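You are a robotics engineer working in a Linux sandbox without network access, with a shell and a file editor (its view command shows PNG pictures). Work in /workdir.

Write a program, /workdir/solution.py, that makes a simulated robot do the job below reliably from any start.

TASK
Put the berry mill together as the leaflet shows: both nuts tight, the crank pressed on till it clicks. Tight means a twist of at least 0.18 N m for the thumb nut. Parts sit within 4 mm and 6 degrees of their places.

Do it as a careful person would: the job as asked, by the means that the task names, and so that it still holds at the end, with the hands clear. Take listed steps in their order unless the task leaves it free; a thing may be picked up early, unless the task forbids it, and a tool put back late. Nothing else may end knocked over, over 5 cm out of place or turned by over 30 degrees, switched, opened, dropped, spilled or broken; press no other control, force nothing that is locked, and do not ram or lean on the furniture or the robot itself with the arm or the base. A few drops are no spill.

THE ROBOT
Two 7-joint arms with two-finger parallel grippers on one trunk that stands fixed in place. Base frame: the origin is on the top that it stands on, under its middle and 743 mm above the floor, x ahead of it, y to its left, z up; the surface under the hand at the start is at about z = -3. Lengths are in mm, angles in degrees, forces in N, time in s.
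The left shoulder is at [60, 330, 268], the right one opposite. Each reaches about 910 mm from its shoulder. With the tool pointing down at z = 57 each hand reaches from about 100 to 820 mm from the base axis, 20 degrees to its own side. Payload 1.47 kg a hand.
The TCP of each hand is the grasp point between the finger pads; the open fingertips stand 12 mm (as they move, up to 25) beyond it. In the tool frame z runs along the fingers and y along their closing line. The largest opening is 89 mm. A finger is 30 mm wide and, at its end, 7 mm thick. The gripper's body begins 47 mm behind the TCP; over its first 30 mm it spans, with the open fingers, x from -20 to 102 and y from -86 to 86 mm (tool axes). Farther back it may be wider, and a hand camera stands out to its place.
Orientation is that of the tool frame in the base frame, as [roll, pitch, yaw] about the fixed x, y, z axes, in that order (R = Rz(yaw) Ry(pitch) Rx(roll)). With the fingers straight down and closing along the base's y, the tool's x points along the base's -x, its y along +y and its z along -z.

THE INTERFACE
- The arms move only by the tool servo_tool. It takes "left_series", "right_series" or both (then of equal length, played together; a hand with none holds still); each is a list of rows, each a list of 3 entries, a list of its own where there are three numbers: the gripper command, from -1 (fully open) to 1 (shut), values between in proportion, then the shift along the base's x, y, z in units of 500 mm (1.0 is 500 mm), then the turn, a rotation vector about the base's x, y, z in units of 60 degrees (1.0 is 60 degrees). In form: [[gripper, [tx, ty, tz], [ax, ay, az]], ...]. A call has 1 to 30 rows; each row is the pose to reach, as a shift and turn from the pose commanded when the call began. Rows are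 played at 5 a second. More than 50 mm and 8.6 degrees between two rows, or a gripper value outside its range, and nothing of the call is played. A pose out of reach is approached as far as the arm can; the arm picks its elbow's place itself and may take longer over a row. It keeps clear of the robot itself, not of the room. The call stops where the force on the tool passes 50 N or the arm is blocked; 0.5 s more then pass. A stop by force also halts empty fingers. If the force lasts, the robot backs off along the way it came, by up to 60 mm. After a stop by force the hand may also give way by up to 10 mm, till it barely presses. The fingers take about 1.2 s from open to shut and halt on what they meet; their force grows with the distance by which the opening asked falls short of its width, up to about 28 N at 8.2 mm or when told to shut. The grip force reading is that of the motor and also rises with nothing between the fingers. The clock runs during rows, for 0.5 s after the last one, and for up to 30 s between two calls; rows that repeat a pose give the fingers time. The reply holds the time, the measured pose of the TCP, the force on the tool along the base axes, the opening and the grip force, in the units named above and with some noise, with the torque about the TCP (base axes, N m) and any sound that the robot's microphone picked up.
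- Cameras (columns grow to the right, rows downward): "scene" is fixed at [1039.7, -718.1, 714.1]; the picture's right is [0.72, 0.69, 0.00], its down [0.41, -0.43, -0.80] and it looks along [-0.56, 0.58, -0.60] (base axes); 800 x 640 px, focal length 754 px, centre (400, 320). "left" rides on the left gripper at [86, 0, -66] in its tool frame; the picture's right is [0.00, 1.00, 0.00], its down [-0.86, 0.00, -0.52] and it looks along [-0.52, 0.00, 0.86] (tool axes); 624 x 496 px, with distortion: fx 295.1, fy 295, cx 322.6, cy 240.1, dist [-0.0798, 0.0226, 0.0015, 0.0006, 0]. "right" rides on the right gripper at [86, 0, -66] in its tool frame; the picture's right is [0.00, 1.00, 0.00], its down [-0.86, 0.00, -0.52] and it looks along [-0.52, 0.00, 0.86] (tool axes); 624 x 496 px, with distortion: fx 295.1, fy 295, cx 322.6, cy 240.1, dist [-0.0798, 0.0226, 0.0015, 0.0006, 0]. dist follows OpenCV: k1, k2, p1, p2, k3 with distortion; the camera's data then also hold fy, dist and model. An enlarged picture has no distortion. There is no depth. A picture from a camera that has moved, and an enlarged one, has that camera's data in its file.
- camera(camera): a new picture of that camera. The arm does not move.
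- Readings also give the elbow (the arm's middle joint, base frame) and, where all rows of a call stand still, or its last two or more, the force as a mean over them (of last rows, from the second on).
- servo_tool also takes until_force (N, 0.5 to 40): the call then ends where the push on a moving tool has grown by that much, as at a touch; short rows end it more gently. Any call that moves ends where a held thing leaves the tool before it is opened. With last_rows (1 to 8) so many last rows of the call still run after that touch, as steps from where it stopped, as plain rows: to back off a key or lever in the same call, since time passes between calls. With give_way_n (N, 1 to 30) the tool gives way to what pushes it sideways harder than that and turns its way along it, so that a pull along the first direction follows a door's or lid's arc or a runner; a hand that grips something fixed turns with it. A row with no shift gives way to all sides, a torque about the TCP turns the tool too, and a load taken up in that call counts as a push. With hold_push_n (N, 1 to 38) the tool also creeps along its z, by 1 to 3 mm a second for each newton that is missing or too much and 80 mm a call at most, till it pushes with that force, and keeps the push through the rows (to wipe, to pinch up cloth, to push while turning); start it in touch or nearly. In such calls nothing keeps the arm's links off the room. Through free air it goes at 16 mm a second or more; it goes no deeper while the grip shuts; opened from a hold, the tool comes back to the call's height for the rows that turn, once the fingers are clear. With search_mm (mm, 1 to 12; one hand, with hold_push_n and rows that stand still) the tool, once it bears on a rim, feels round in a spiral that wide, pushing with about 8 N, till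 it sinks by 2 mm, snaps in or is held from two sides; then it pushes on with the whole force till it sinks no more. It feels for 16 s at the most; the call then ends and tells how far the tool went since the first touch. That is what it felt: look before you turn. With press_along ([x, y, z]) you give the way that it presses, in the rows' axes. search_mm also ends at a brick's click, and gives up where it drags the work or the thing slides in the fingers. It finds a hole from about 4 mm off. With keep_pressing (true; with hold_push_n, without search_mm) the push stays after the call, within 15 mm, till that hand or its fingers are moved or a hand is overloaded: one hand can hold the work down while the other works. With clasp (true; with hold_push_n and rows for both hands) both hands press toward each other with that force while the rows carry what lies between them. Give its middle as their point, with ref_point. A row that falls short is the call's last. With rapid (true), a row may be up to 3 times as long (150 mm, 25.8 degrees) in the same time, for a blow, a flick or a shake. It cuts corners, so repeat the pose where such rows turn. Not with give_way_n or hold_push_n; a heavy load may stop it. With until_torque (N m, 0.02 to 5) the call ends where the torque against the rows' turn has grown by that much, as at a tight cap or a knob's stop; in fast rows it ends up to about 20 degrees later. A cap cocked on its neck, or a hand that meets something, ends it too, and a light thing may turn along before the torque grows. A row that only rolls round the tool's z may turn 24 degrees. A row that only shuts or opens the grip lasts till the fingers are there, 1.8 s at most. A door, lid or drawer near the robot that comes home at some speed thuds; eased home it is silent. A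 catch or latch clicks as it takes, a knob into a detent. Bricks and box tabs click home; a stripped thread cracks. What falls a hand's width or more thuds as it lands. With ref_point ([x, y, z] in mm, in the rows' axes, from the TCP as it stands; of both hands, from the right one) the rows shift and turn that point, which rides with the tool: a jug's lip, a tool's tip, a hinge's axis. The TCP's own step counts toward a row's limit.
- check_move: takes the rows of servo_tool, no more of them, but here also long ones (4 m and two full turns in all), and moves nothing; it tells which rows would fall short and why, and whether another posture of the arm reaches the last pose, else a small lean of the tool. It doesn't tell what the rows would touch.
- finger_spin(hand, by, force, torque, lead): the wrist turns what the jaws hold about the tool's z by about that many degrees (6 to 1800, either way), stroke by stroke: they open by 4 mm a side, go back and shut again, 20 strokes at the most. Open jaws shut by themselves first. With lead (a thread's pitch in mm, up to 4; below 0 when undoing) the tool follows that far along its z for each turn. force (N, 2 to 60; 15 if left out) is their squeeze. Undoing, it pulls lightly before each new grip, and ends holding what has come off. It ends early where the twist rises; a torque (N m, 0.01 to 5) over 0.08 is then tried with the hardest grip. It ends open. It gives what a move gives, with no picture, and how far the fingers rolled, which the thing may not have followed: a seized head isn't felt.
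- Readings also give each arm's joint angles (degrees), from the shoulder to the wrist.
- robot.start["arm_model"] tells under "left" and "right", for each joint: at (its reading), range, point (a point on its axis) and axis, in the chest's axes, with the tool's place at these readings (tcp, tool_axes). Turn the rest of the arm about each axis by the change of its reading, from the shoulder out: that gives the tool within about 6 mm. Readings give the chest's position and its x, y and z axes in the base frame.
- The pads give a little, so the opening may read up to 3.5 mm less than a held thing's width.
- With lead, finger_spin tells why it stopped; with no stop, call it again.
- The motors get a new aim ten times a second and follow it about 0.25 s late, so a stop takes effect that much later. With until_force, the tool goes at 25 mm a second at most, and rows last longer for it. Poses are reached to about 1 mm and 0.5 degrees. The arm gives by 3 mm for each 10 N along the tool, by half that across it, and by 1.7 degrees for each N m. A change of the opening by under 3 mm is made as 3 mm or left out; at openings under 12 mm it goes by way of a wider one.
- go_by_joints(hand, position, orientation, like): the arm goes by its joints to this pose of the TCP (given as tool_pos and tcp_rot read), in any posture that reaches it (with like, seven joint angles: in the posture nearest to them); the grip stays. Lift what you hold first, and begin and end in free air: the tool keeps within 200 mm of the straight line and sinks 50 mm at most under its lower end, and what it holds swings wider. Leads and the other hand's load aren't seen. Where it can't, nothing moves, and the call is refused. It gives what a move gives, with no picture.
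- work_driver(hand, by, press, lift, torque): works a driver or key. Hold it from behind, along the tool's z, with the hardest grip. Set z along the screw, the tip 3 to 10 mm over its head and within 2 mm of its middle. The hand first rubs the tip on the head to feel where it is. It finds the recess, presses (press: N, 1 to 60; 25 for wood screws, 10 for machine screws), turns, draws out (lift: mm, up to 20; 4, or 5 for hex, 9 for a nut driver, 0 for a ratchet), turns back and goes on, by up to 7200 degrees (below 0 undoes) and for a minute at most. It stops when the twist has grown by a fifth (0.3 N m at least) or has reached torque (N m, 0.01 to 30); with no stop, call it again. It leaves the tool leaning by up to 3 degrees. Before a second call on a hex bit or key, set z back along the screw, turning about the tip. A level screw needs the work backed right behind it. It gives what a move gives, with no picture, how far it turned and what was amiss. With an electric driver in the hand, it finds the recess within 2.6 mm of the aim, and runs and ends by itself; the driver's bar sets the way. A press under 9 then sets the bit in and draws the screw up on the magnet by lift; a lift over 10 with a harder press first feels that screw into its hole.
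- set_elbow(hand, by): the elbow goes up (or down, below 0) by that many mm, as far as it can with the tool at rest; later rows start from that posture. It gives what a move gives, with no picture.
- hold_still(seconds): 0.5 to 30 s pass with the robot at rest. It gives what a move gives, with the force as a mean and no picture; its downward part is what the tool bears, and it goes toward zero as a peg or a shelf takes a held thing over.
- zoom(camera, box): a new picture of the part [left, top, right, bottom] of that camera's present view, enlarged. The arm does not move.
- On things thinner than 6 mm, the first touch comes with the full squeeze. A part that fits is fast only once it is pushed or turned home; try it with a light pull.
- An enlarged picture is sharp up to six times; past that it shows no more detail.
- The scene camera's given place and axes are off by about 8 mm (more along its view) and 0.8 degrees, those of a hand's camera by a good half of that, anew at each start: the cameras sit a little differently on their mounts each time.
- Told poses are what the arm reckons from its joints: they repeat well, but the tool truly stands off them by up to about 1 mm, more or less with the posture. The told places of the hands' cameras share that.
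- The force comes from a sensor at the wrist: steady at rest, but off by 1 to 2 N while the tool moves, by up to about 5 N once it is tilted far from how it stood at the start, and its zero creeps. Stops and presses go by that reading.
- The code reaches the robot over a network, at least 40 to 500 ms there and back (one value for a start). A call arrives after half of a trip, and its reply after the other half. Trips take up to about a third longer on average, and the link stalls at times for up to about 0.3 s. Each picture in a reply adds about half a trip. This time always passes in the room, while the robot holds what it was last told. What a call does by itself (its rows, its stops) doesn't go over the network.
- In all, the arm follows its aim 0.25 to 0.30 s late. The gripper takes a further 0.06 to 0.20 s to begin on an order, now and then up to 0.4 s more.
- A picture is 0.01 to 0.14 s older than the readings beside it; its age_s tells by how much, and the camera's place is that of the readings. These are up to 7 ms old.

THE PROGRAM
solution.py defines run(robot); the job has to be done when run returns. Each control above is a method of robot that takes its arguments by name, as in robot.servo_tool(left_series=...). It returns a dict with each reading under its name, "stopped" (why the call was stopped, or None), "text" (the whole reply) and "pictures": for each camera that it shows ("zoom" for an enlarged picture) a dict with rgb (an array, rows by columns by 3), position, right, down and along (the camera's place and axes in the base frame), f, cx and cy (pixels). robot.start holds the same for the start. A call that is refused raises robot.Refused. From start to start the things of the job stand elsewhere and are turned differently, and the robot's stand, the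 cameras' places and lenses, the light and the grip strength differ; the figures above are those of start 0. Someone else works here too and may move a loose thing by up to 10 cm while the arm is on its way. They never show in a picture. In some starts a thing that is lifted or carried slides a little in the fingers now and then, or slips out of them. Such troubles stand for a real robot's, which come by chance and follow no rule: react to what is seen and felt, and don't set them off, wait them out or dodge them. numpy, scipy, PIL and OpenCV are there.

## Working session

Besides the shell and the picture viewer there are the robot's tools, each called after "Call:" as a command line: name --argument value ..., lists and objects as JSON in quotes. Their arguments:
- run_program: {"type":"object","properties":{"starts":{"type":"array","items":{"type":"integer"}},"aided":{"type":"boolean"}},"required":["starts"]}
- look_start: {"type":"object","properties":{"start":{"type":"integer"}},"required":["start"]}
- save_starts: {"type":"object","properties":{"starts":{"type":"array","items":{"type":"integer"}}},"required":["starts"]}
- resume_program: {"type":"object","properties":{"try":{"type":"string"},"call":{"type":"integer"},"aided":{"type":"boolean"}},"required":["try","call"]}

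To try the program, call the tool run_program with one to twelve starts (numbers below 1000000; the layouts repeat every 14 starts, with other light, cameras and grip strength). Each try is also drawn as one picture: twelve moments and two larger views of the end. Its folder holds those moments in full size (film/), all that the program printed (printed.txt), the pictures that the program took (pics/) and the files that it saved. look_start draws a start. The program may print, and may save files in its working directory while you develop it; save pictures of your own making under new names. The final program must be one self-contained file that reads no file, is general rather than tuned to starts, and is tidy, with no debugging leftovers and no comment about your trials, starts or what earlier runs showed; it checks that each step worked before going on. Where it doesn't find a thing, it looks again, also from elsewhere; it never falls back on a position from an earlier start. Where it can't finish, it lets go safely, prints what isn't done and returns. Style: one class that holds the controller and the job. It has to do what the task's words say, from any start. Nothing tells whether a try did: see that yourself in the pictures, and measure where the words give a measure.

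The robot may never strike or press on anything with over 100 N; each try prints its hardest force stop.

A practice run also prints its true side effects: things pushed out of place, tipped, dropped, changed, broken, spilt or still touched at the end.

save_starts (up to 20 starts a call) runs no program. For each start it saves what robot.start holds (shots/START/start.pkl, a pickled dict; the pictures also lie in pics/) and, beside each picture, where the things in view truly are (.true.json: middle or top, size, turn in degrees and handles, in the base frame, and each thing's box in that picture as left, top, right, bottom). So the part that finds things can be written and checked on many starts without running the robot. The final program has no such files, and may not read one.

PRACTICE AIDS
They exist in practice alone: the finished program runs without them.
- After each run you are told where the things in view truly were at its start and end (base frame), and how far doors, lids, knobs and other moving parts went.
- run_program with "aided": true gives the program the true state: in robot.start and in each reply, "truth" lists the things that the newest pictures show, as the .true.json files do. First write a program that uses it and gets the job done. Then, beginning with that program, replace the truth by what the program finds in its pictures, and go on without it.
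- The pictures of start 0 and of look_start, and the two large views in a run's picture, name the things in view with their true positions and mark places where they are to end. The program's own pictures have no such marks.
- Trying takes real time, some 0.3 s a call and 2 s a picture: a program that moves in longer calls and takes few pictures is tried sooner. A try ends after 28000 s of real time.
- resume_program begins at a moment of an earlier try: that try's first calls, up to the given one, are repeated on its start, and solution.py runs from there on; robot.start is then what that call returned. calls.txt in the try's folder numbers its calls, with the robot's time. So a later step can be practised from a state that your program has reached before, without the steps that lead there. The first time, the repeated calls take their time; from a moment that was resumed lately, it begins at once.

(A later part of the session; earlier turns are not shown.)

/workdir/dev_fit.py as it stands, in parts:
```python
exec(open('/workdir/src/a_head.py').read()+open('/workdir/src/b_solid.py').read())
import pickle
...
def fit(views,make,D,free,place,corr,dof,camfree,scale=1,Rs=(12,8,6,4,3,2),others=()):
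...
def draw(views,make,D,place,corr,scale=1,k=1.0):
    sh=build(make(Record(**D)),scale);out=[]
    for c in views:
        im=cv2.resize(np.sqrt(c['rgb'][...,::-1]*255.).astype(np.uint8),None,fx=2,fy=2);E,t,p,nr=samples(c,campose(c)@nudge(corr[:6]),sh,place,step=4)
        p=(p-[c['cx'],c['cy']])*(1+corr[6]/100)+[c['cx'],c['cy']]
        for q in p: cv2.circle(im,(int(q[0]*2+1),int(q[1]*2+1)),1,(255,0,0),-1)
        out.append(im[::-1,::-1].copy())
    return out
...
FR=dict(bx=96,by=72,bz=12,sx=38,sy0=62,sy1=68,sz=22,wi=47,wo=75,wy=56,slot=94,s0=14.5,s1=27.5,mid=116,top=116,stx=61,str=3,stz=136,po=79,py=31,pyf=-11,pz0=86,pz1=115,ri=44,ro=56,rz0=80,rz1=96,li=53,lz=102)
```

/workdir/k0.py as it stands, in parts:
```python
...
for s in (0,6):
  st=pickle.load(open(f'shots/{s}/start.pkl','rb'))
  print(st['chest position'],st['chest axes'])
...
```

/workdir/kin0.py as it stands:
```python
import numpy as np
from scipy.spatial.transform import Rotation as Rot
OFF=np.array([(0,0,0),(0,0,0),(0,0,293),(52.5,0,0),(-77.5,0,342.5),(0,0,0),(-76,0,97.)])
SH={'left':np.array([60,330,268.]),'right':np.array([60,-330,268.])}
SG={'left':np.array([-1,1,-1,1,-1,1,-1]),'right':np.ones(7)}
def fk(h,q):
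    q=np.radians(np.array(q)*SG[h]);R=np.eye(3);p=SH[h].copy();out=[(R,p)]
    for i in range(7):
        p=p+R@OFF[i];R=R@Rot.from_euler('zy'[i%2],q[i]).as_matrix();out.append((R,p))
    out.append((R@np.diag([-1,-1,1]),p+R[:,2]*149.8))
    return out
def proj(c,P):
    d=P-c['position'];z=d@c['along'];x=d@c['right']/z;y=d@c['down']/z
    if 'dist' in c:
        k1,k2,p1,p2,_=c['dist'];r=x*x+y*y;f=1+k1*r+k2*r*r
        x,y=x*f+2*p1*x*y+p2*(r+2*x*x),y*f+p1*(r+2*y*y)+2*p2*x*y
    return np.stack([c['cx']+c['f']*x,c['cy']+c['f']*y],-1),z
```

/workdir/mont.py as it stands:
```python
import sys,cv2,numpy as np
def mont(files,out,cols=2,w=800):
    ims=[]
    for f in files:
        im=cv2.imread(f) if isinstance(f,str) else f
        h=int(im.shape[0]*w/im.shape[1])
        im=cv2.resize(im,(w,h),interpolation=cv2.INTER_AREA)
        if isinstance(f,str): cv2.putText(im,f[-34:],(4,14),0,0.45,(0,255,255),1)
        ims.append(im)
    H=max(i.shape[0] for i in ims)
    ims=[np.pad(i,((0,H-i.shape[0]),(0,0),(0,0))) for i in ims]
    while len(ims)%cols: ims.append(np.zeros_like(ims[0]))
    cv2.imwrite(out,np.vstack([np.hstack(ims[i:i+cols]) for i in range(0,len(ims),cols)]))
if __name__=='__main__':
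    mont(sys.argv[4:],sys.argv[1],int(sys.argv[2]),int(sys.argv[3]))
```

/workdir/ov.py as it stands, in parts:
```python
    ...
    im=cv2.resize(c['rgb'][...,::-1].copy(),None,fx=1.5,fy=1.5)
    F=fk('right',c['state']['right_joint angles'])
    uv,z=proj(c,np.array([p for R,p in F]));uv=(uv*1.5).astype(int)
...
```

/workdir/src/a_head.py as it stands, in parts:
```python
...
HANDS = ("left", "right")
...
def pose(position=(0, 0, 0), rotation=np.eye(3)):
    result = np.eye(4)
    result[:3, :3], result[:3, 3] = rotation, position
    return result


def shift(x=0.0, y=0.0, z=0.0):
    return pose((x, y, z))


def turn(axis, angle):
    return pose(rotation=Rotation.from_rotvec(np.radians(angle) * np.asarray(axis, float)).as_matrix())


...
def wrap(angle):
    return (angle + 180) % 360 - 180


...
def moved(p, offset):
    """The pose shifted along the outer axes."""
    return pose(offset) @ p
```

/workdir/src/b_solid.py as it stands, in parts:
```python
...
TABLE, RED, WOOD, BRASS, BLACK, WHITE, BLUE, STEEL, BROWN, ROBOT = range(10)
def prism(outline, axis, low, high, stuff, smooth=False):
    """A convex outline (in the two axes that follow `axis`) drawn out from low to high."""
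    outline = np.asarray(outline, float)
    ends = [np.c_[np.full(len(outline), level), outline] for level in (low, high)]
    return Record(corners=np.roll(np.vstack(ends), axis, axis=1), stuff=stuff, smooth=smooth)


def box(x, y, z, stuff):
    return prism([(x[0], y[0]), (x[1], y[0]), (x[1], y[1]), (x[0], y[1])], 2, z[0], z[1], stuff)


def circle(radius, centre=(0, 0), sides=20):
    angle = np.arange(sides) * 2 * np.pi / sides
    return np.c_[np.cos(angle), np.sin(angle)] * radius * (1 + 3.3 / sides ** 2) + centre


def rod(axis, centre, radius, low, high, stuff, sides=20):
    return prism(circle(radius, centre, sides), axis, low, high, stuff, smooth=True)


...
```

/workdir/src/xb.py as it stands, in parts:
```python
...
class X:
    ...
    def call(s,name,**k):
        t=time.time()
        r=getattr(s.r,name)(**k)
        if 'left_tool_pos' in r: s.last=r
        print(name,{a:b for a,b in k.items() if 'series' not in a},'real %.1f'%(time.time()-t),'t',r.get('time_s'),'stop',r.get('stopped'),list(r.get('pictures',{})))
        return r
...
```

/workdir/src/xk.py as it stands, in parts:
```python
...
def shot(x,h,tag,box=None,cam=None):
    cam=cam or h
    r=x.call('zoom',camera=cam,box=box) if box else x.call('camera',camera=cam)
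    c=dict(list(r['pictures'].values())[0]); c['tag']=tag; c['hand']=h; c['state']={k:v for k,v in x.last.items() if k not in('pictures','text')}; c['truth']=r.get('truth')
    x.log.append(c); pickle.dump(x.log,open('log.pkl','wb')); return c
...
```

View /workdir/v/a.png

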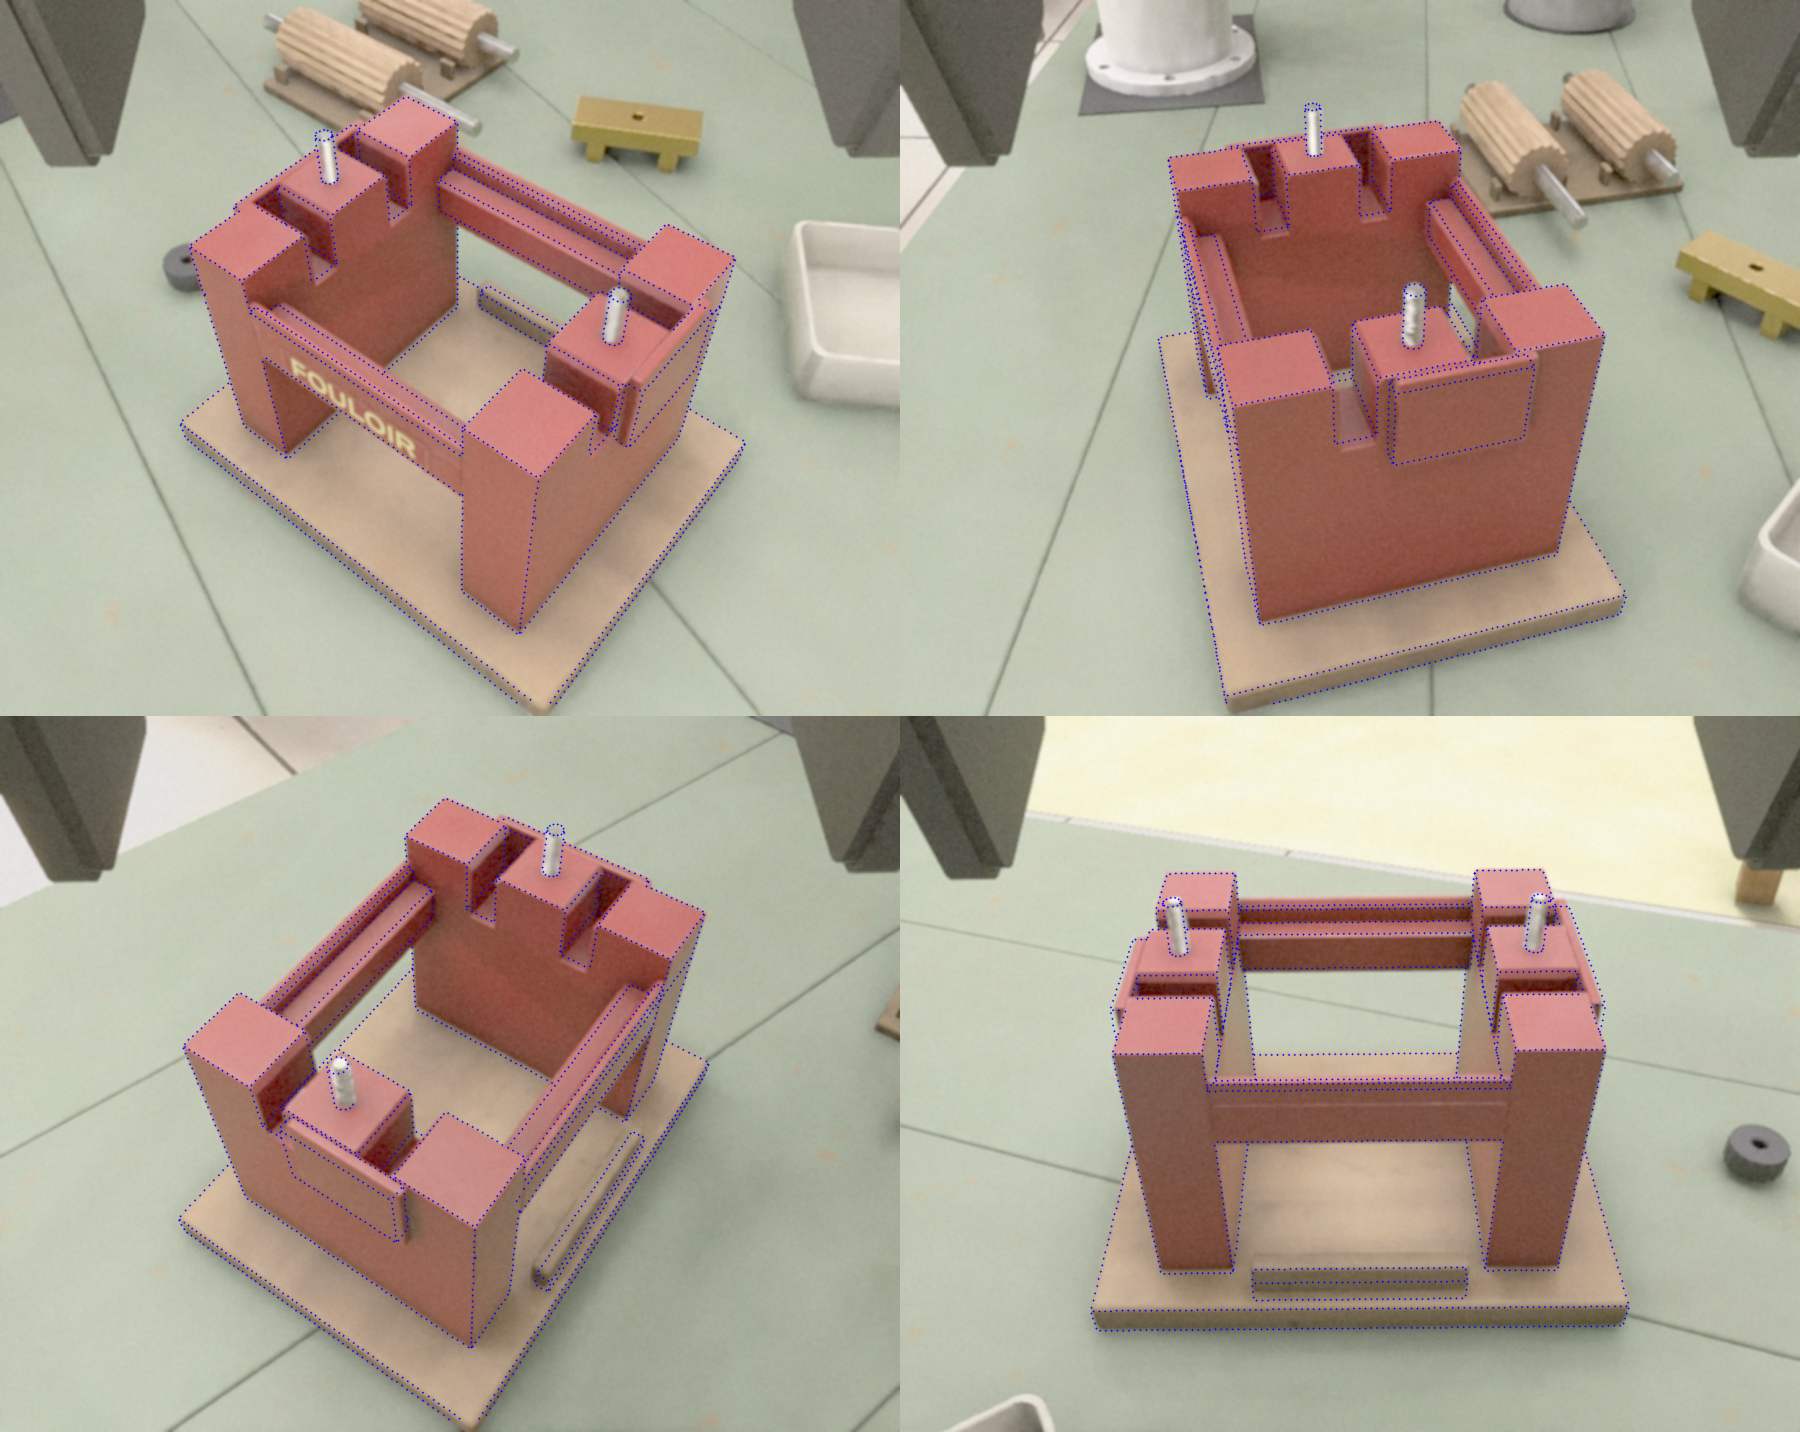

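```bash
cd /workdir; cat >> dev_fit.py <<'E'
def rr(hx,hy,r,n=3):
    a=np.radians(np.linspace(0,90,n+1));o=[]
    for k,(sx,sy) in enumerate([(1,1),(-1,1),(-1,-1),(1,-1)]):
        o+=[(sx*(hx-r)+r*np.cos(b+k*np.pi/2),sy*(hy-r)+r*np.sin(b+k*np.pi/2)) for b in a]
    return np.array(o)
def mk_pan(d):
    O=rr(d.hx,d.hy,d.r);I=rr(d.hx-d.t,d.hy-d.t,d.r-d.t);n=len(O)
    S=[prism(I,2,0,d.fl,WHITE,True)]+[prism([O[i],O[i-1],I[i-1],I[i]],2,0,d.h,WHITE,True) for i in range(n)]
    return S+[box((-d.gx,d.gx),(-d.gy,-d.hy),(d.g0,d.g1),BLUE)]
PAN=dict(hx=43,hy=62,r=7,t=2.5,fl=2.5,h=33.5,gx=6,gy=88,g0=10,g1=30)
def mk_cap(d):
    return [box((-d.hx,d.hx),(-d.hy,d.hy),(d.z0,d.z1),BRASS),rod(2,(0,0),d.r,d.z1-1,d.z1+.02,BLACK,16)]+[box((-d.lx,d.lx),(s*d.l0,s*d.l1),(0,d.z0),BRASS) for s in(-1,1)]
CAP=dict(hx=13.5,hy=34.5,z0=15,z1=26.3,r=3.8,lx=12,l0=15.5,l1=25.5)
def mk_nut(d):
    return [rod(2,(0,0),d.r,d.z0,d.z1,BLACK,24),rod(2,(0,0),d.b,0,d.z0,BLACK),rod(2,(0,0),d.h,d.z1-1,d.z1+.02,BLUE,16)]
NUT=dict(r=12.3,z0=4,z1=15.3,b=8,h=3.9)
def mk_roll(d):
    return [rod(0,(0,d.cz),d.r,-d.h,d.h,WOOD),rod(0,(0,d.cz),d.sr,-d.s0,d.s1,STEEL,12)]
ROL=dict(r=17.7,h=43,sr=5,s0=71,s1=100,cz=0)
def mk_hop(d):
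    S=[]
    for s in(-1,1):
        S+=[prism([(-d.b,d.z0),(d.b,d.z0),(d.t,d.z1),(-d.t,d.z1)],0,s*d.xi,s*d.xo,WOOD),
            prism([(s*d.bi,d.z0),(s*d.b,d.z0),(s*d.t,d.z1),(s*d.ti,d.z1)],0,-d.xi,d.xi,WOOD),
            box((-d.fx,d.fx),(s*d.f0,s*d.f1),(0,d.z0),WOOD)]
    return S
HOP=dict(b=52,t=82.5,z0=22,z1=86.5,xi=37,xo=44,bi=45,ti=75.5,fx=44,f0=45,f1=52)
E
cat > t1.py <<'E'
from dev_fit import *
L=pickle.load(open('runs/007_start8/log.pkl','rb'));G=lambda t:[c for c in L if c['tag']==t]
V=G('frame')
pl=shift(491,-247,-1)@turn(Z,8);corr=np.zeros(7);s=189/192
D,pl,corr=fit(V,mk_frame,FR,['wi','wo','wy','top'],pl,corr,[0,1,2,5],6,s,Rs=(20,16,12,10,8,6))
D.update(mid=D['top'],pz1=116.5,pyf=-13,lz=104,sy0=60,sy1=66,sz=21,slot=92,po=77.5)
D,pl,corr=fit(V,mk_frame,D,[k for k in D if k not in('bx',)],pl,corr,[0,1,2,5],6,s,Rs=(6,5,4,3,2,2))
out=draw(V[2:4],mk_frame,D,pl,corr,s);z=pl[2,3]
for tag,mk,D,p,yaw,vi in(('pan',mk_pan,PAN,np.array([603,-43,z])+turn(Z,129)[:3,1]*12.5,129,[2]),('cap',mk_cap,CAP,[412,-42,z],-56,[1,2]),('nut',mk_nut,NUT,[329,-276,z],0,[1]),('hopper',mk_hop,HOP,[912,-210,z],-112,[0,1]),
    ('rollers',mk_roll,ROL,np.array([277,-122,24])-turn(Z,6)[:3,0]*14,6,[1]),('rollers',mk_roll,dict(ROL,s1=71),[255,-56,24],6,[])):
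    print(tag);V=G(tag);pl=pose(p)@turn(Z,yaw)
    D,pl,_=fit(V,mk,D,[],pl,corr,[0,1,5],0,s,Rs=(25,18,12))
    D,pl,_=fit(V,mk,D,list(D),pl,corr,[0,1,5],0,s,Rs=(14,10,8,6,4,3,3))
    out+=draw([V[i] for i in vi],mk,D,pl,corr,s)
mont(out,'v/a.png',3,660)
E
time python3 t1.py
```

```text
n 5403 med 0.88 pos [ 491.4  -247.13   -1.52] rpy [0.   0.   8.23] corr [  1.04  -3.93 -10.47   0.03   0.31   0.47   0.  ]
{'bx': 96.0, 'by': 72.0, 'bz': 12.0, 'sx': 38.0, 'sy0': 62.0, 'sy1': 68.0, 'sz': 22.0, 'wi': 46.6, 'wo': 73.25, 'wy': 55.82, 'slot': 94.0, 's0': 14.5, 's1': 27.5, 'mid': 116.0, 'top': 116.87, 'stx': 61.0, 'str': 3.0, 'stz': 136.0, 'po': 79.0, 'py': 31.0, 'pyf': -11.0, 'pz0': 86.0, 'pz1': 115.0, 'ri': 44.0, 'ro': 56.0, 'rz0': 80.0, 'rz1': 96.0, 'li': 53.0, 'lz': 102.0}
n 4838 med 0.32 pos [ 4.9142e+02 -2.4719e+02 -2.9000e-01] rpy [0.  0.  8.1] corr [ 1.75 -1.97 -8.67  0.33  0.21  0.56  0.  ]
{'bx': 96.0, 'by': 71.93, 'bz': 11.42, 'sx': 38.63, 'sy0': 60.64, 'sy1': 64.36, 'sz': 19.27, 'wi': 46.23, 'wo': 72.77, 'wy': 55.55, 'slot': 89.13, 's0': 13.35, 's1': 26.45, 'mid': 116.15, 'top': 115.69, 'stx': 59.58, 'str': 2.88, 'stz': 134.61, 'po': 76.63, 'py': 32.46, 'pyf': -13.13, 'pz0': 81.34, 'pz1': 115.55, 'ri': 41.39, 'ro': 55.64, 'rz0': 78.35, 'rz1': 94.27, 'li': 52.63, 'lz': 104.15}
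pan
n 1612 med 1.73 pos [ 5.9272e+02 -5.1150e+01 -2.9000e-01] rpy [  0.     0.   129.12] corr [ 1.75 -1.97 -8.67  0.33  0.21  0.56  0.  ]
{'hx': 43.0, 'hy': 62.0, 'r': 7.0, 't': 2.5, 'fl': 2.5, 'h': 33.5, 'gx': 6.0, 'gy': 88.0, 'g0': 10.0, 'g1': 30.0}
n 2013 med 0.48 pos [ 5.9277e+02 -5.0910e+01 -2.9000e-01] rpy [  0.     0.   129.38] corr [ 1.75 -1.97 -8.67  0.33  0.21  0.56  0.  ]
{'hx': 41.65, 'hy': 62.31, 'r': 4.25, 't': -0.05, 'fl': 0.47, 'h': 31.91, 'gx': 6.42, 'gy': 87.25, 'g0': 15.06, 'g1': 30.78}
cap
n 746 med 2.49 pos [ 4.1202e+02 -4.1840e+01 -2.9000e-01] rpy [  0.     0.   -55.81] corr [ 1.75 -1.97 -8.67  0.33  0.21  0.56  0.  ]
{'hx': 13.5, 'hy': 34.5, 'z0': 15.0, 'z1': 26.3, 'r': 3.8, 'lx': 12.0, 'l0': 15.5, 'l1': 25.5}
n 711 med 0.36 pos [ 4.1214e+02 -4.1710e+01 -2.9000e-01] rpy [  0.     0.   -55.61] corr [ 1.75 -1.97 -8.67  0.33  0.21  0.56  0.  ]
{'hx': 13.34, 'hy': 34.42, 'z0': 13.45, 'z1': 24.68, 'r': 3.57, 'lx': 11.93, 'l0': 15.5, 'l1': 24.85}
nut
n 336 med 3.37 pos [ 3.2911e+02 -2.7668e+02 -2.9000e-01] rpy [0.   0.   0.94] corr [ 1.75 -1.97 -8.67  0.33  0.21  0.56  0.  ]
{'r': 12.3, 'z0': 4.0, 'z1': 15.3, 'b': 8.0, 'h': 3.9}
n 339 med 0.47 pos [ 3.2907e+02 -2.7632e+02 -2.9000e-01] rpy [0.   0.   2.56] corr [ 1.75 -1.97 -8.67  0.33  0.21  0.56  0.  ]
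{'r': 11.77, 'z0': 2.25, 'z1': 13.92, 'b': 9.25, 'h': 3.97}
hopper
n 1222 med 1.81 pos [ 9.1088e+02 -2.1058e+02 -2.9000e-01] rpy [   0.      0.   -112.38] corr [ 1.75 -1.97 -8.67  0.33  0.21  0.56  0.  ]
{'b': 52.0, 't': 82.5, 'z0': 22.0, 'z1': 86.5, 'xi': 37.0, 'xo': 44.0, 'bi': 45.0, 'ti': 75.5, 'fx': 44.0, 'f0': 45.0, 'f1': 52.0}
n 1306 med 0.42 pos [ 9.1158e+02 -2.1024e+02 -2.9000e-01] rpy [   0.      0.   -112.37] corr [ 1.75 -1.97 -8.67  0.33  0.21  0.56  0.  ]
{'b': 49.28, 't': 82.49, 'z0': 23.18, 'z1': 85.17, 'xi': 36.47, 'xo': 44.19, 'bi': 42.6, 'ti': 74.5, 'fx': 43.89, 'f0': 42.57, 'f1': 50.68}
rollers
n 289 med 1.21 pos [ 262.5  -123.56   24.  ] rpy [0.   0.   6.59] corr [ 1.75 -1.97 -8.67  0.33  0.21  0.56  0.  ]
{'r': 17.7, 'h': 43.0, 'sr': 5.0, 's0': 71.0, 's1': 100.0, 'cz': 0.0}
n 265 med 0.29 pos [ 262.74 -123.7    24.  ] rpy [0.   0.   6.64] corr [ 1.75 -1.97 -8.67  0.33  0.21  0.56  0.  ]
{'r': 17.85, 'h': 43.95, 'sr': 1.86, 's0': 70.61, 's1': 99.94, 'cz': 0.68}
rollers
n 240 med 1.68 pos [255.09 -55.65  24.  ] rpy [0.   0.   6.25] corr [ 1.75 -1.97 -8.67  0.33  0.21  0.56  0.  ]
{'r': 17.7, 'h': 43.0, 'sr': 5.0, 's0': 71.0, 's1': 71.0, 'cz': 0.0}
n 228 med 0.23 pos [254.9 -55.6  24. ] rpy [0.   0.   6.57] corr [ 1.75 -1.97 -8.67  0.33  0.21  0.56  0.  ]
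{'r': 18.26, 'h': 44.07, 'sr': 1.61, 's0': 70.76, 's1': 71.05, 'cz': -0.58}
real	0m8.145s
user	0m14.285s
sys	0m0.219s
```

View /workdir/v/a.png

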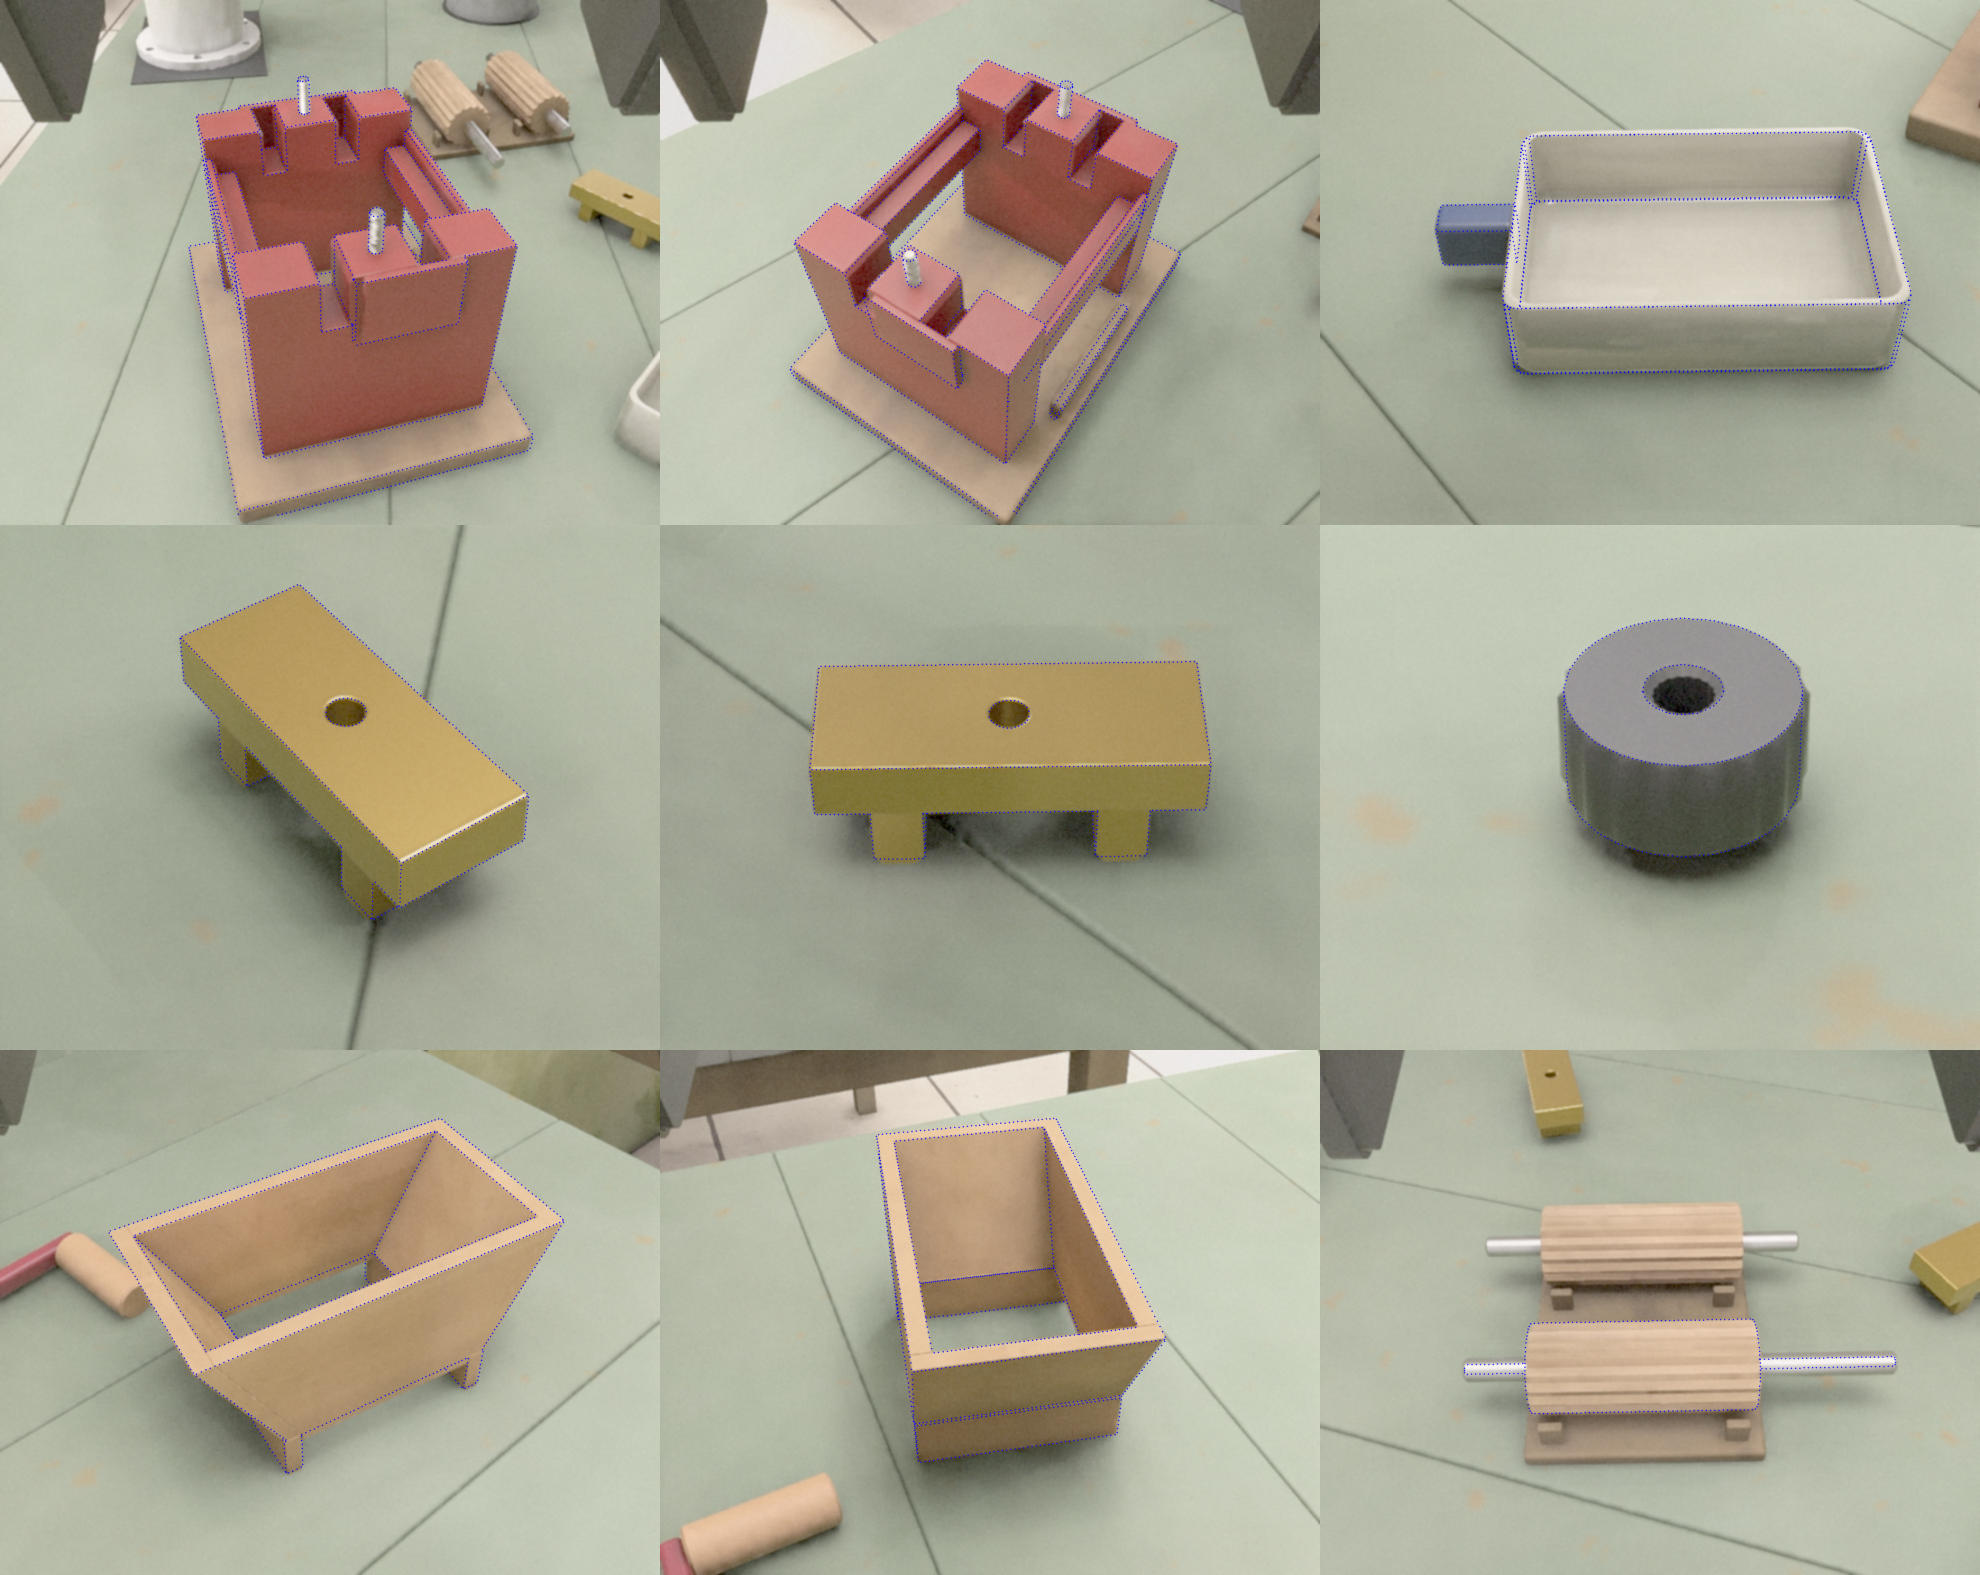

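```bash
cd /workdir
cat > src/d_arm.py <<'E'
# -------------------------------------------------------------------- arms

SIDE = {"left": -1.0, "right": 1.0}
LINKS = np.array([(0, 0, 0), (0, 0, 0), (0, 0, 293), (52.5, 0, 0), (-77.5, 0, 342.5), (0, 0, 0), (-76, 0, 97)])
TOOL_LENGTH = 149.8
LOWEST = np.array([-167.0, -108, -167, 30, -167, -86, -167])
HIGHEST = np.array([167.0, 110, 167, 174, 167, 168, 167])
WIDEST = 89.0
CAMERA_MOUNT = pose((86, 0, -66), np.array([[0, -0.8552, -0.5183], [1, 0, 0], [0, -0.5183, 0.8552]]))
# The right arm's links as capsules (link, one end, other end, radius); the left is its mirror image.
CAPSULES = [
    (0, (0, -15, 0), (0, 80, 0), 53), (1, (0, 85, 0), (0, 75, 125), 49), (1, (0, 60, 130), (0, 0, 135), 51),
    (1, (0, 0, 170), (0, 0, 210), 48), (2, (15, 5, -50), (52, 15, 0), 49), (2, (52, -25, 0), (52, -62, 0), 47),
    (3, (-20, -65, 20), (-77, -65, 85), 44), (3, (-77, -30, 88), (-77, 0, 90), 45),
    (3, (-77, 0, 125), (-77, 0, 200), 44), (4, (0, -30, -110), (0, -60, -75), 36),
    (4, (0, -60, -40), (0, -58, 0), 39), (5, (0, -20, 0), (0, 15, 0), 45), (5, (-40, 0, 10), (-76, 0, 0), 45),
    (5, (-76, 0, 30), (-76, 0, 55), 43)]


def beads(a, b, radius, spacing=35):
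    """Balls (x, y, z, radius) strung from a to b."""
    count = int(np.ceil(np.linalg.norm(np.subtract(a, b)) / spacing)) + 1
    return np.c_[np.linspace(a, b, count), np.full(count, radius)]


ARM_BALLS = np.vstack([beads(a, b, radius) for _, a, b, radius in CAPSULES])
ARM_LINKS = np.concatenate([[link] * len(beads(a, b, radius)) for link, a, b, radius in CAPSULES])


def shoulder(hand):
    return np.array([60.0, -330.0 * SIDE[hand], 268.0])


def fingertip(width):
    """How far the fingertips stand beyond the TCP at an opening."""
    return np.sqrt(56.0 ** 2 - (width / 2 - 7.5) ** 2) - 30.0


def hand_balls(width):
    """The gripper at an opening, as balls in the tool frame."""
    tip, pad = fingertip(width), width / 2
    knuckle = [np.interp(width, (0, 44, WIDEST), values) for values in ((44, 64, 77), (-43, -51, -68))]
    half = [(x, pad + 3.5, tip - 3.5, 3.5) for x in (-12.5, -4, 4, 12.5)]
    half += [(x, pad + 7, tip - back, 7) for x in (-9, 9) for back in (15, 27, 39)]
    half += [(x, pad + 12, tip - 46, 9) for x in (-6, 6)]
    half += [(0, pad + 24, tip - 57, 9), (0, *knuckle, 9)]
    half += [(x, y, -60, 14) for x in (-12, 12) for y in (12, 38)]
    half += [(0, 23, -92, 31), (0, 16, -130, 38), (0, 44, -169, 13), (-44, 6, -94, 17), (-44, 6, -112, 17)]
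    centre = [(0, 0, -166, 41), (94, 0, -84, 21), (72, 0, -100, 9), (55, 0, -112, 9)]
    return np.vstack([half, np.array(half) * (1, -1, 1, 1), centre])


def link_frames(hand, joints):
    """Rotations (n, 7, 3, 3) and origins (n, 7, 3) of the links for n postures."""
    angles = np.radians(np.atleast_2d(joints))
    rotations, origins = np.empty((len(angles), 7, 3, 3)), np.empty((len(angles), 7, 3))
    rotation, origin = np.tile(np.eye(3), (len(angles), 1, 1)), shoulder(hand)
    for i in range(7):
        origin = origin + rotation @ LINKS[i]
        a, b, angle = (2, 0, angles[:, i]) if i % 2 else (0, 1, angles[:, i] * SIDE[hand])
        cos, sin = np.cos(angle)[:, None], np.sin(angle)[:, None]
        rotation[:, :, a], rotation[:, :, b] = (cos * rotation[:, :, a] + sin * rotation[:, :, b],
                                                cos * rotation[:, :, b] - sin * rotation[:, :, a])
        rotations[:, i], origins[:, i] = rotation, origin
    return rotations, origins


def tool_of(rotations, origins):
    tools = np.tile(np.eye(4), (len(origins), 1, 1))
    tools[:, :3, :3] = rotations[:, 6] * (-1, -1, 1)
    tools[:, :3, 3] = origins[:, 6] + TOOL_LENGTH * rotations[:, 6, :, 2]
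    return tools


def forward(hand, joints):
    return tool_of(*link_frames(hand, joints))


def arm_centres(hand, rotations, origins):
    local = ARM_BALLS[:, :3] * (1, SIDE[hand], 1)
    return np.einsum("nbij,bj->nbi", rotations[:, ARM_LINKS], local) + origins[:, ARM_LINKS]


def carried(tools, balls):
    """Centres (n, balls, 3) of tool-frame balls at n tool poses."""
    return balls[:, :3] @ tools[:, :3, :3].transpose(0, 2, 1) + tools[:, None, :3, 3]


def solve_joints(hand, tools, joints, rounds=25, wrap_wrist=False):
    """Damped least squares from the given postures to the tool poses; returns postures and success."""
    joints = np.array(joints, float)
    done, active = np.zeros(len(joints), bool), np.arange(len(joints))
    for _ in range(rounds):
        rotations, origins = link_frames(hand, joints[active])
        now, goal = tool_of(rotations, origins), tools[active]
        spin = Rotation.from_matrix(goal[:, :3, :3] @ now[:, :3, :3].transpose(0, 2, 1)).as_rotvec()
        error = np.c_[goal[:, :3, 3] - now[:, :3, 3], 250 * spin]
        there = np.linalg.norm(error, axis=1) < 0.3
        done[active[there]] = True
        if there.all():
            break
        axes = np.stack([rotations[:, i, :, 1] if i % 2 else rotations[:, i, :, 2] * SIDE[hand]
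                         for i in range(7)], 1)
        rates = np.concatenate([np.cross(axes, now[:, None, :3, 3] - origins), 250 * axes], 2)[~there]
        active, error = active[~there], error[~there]
        normal = rates.transpose(0, 2, 1) @ rates + 60 * np.eye(6)
        step = np.degrees(rates @ np.linalg.solve(normal, error[..., None]))[..., 0]
        ahead = joints[active] + step / np.maximum(1, np.abs(step).max(1, keepdims=True) / 25)
        if wrap_wrist:
            ahead[:, 6] = wrap(ahead[:, 6])
        joints[active] = np.clip(ahead, LOWEST, HIGHEST)
    return joints, done


def seed_postures(hand, tools, swivels):
    """Rough elbow-up postures (tools x swivels, 7) to start the solver from."""
    wrist = tools[:, :3, 3] - 247 * tools[:, :3, 2] - shoulder(hand)
    heading = np.degrees(np.arctan2(wrist[:, 1], wrist[:, 0])) * SIDE[hand]
    out = np.maximum(np.hypot(wrist[:, 0], wrist[:, 1]) - 70, 60)
    span = np.clip(np.hypot(out, wrist[:, 2]), 200, 640)
    elbow = np.degrees(np.arccos((span ** 2 - 297.7 ** 2 - 351.2 ** 2) / (2 * 297.7 * 351.2))) + 22.9
    lift = np.degrees(np.arctan2(out, wrist[:, 2])
                      - np.arccos((297.7 ** 2 + span ** 2 - 351.2 ** 2) / (2 * 297.7 * span))) - 10.2
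    seeds = np.zeros((len(tools), len(swivels), 7))
    seeds[..., 0], seeds[..., 2] = heading[:, None] + swivels, -np.asarray(swivels)
    seeds[..., 1], seeds[..., 3] = lift[:, None], elbow[:, None]
    seeds = seeds.reshape(-1, 7)
    rest = (link_frames(hand, seeds)[0][:, 3].transpose(0, 2, 1)
            @ (np.repeat(tools[:, :3, :3], len(swivels), 0) * (-1, -1, 1)))
    seeds[:, 4] = np.degrees(np.arctan2(rest[:, 1, 2], rest[:, 0, 2])) * SIDE[hand]
    seeds[:, 5] = np.degrees(np.arccos(np.clip(rest[:, 2, 2], -1, 1)))
    seeds[:, 6] = np.degrees(np.arctan2(rest[:, 2, 1], -rest[:, 2, 0])) * SIDE[hand]
    folded = np.abs(seeds[:, 4]) > 120
    seeds[folded, 4:] = wrap(seeds[folded, 4:] * (1, -1, 1) + (180, 0, 180))
    return np.clip(seeds, LOWEST, HIGHEST)


def awkwardness(joints):
    """A cost that grows near joint ends and singular postures and with a swivelled elbow."""
    to_end = np.minimum(joints - LOWEST, HIGHEST - joints)
    near_end = np.clip(1 - to_end / (15, 15, 15, 15, 15, 15, 25), 0, 1) ** 2
    straight_wrist = np.clip(1 - np.abs(joints[..., 5]) / 25, 0, 1)
    return (2 * near_end.sum(-1) + 2 * straight_wrist + (joints[..., 2] / 110) ** 2
            + (joints[..., 4] / 110) ** 2 + (joints[..., 5] < 0))


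def facing_down(heading, tilt=0.0):
    """Tool rotation with the fingers down and the camera looking along the heading, tilted that way."""
    return turn(Z, heading) @ turn(Y, 180 - tilt)


def looking_at(target, distance, heading, dip):
    """The tool pose whose camera sees the target in its middle, `dip` degrees below level."""
    tool = facing_down(heading, 58.8 - dip)
    camera = tool @ CAMERA_MOUNT
    return moved(tool, np.asarray(target, float) - distance * camera[:3, 2] - camera[:3, 3])


def block_distances(centres, blocks):
    """Distances (blocks, points) from points to blocks, each a (pose, half sizes); below 0 inside."""
    places = np.array([place for place, _ in blocks], np.float32)
    halves = np.array([half for _, half in blocks], np.float32)
    over = np.abs((centres.astype(np.float32) - places[:, None, :3, 3]) @ places[:, :3, :3]) - halves[:, None]
    return np.linalg.norm(np.maximum(over, 0), axis=2) + np.minimum(over.max(2), 0)


def ball_gaps(centres, radii, others):
    """Least gap between each of n sets of balls and a fixed set of balls."""
    squares = ((centres ** 2).sum(2)[..., None] - 2 * centres @ others[:, :3].T + (others[:, :3] ** 2).sum(1))
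    return (np.sqrt(np.maximum(squares, 0)) - radii[:, None] - others[:, 3]).min((1, 2))


E
cat > t2.py <<'E'
exec(''.join(open('/workdir/src/'+f).read() for f in('a_head.py','b_solid.py','d_arm.py')))
import pickle,time
from kin0 import proj
from mont import mont
st=pickle.load(open('shots/0/start.pkl','rb'))
for h in HANDS: print(forward(h,st[h+'_joint angles'])[0,:3,3],st[h+'_tool_pos'])
rng=np.random.default_rng(0)
T=np.array([moved(facing_down(rng.uniform(-180,180),rng.uniform(-40,40)),[rng.uniform(150,800),rng.uniform(-500,200),rng.uniform(20,200)]) for i in range(300)])
for sw in([0],[0,40,-40],[0,30,-30,65,-65]):
    t=time.time();q,ok=solve_joints('right',np.repeat(T,len(sw),0),seed_postures('right',T,sw),wrap_wrist=True);print(sw,ok.reshape(300,-1).any(1).mean(),ok.mean(),time.time()-t)
ims=[]
for s in(11,3,12,9):
    st=pickle.load(open(f'shots/{s}/start.pkl','rb'));c=st['pictures']['scene'];im=c['rgb'][...,::-1].copy()
    for h in HANDS:
        r,o=link_frames(h,st[h+'_joint angles']);hb=hand_balls(89)
        B=np.vstack([np.c_[arm_centres(h,r,o)[0],ARM_BALLS[:,3]],np.c_[carried(tool_of(r,o),hb)[0],hb[:,3]]])
        uv,z=proj(c,B[:,:3]);m=np.zeros(im.shape[:2],np.uint8)
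        for u,zz,b in zip(uv,z,B): cv2.circle(m,tuple(u.astype(int)),int(b[3]*c['f']/zz),1,-1)
        cv2.drawContours(im,cv2.findContours(m,cv2.RETR_LIST,cv2.CHAIN_APPROX_NONE)[0],-1,(0,0,255),1)
    ims.append(im)
mont(ims,'v/a.png',2,640)
E
python3 t2.py
```

```text
[367.5399046  135.67629666 367.69659188] [367.3, 135.2, 367.9]
[ 434.36829912 -241.63856424  329.86958013] [433.9, -241.3, 330.0]
[0] 0.6833333333333333 0.6833333333333333 0.015752315521240234
[0, 40, -40] 0.7666666666666667 0.7066666666666667 0.030524253845214844
[0, 30, -30, 65, -65] 0.7766666666666666 0.7166666666666667 0.04712533950805664
```

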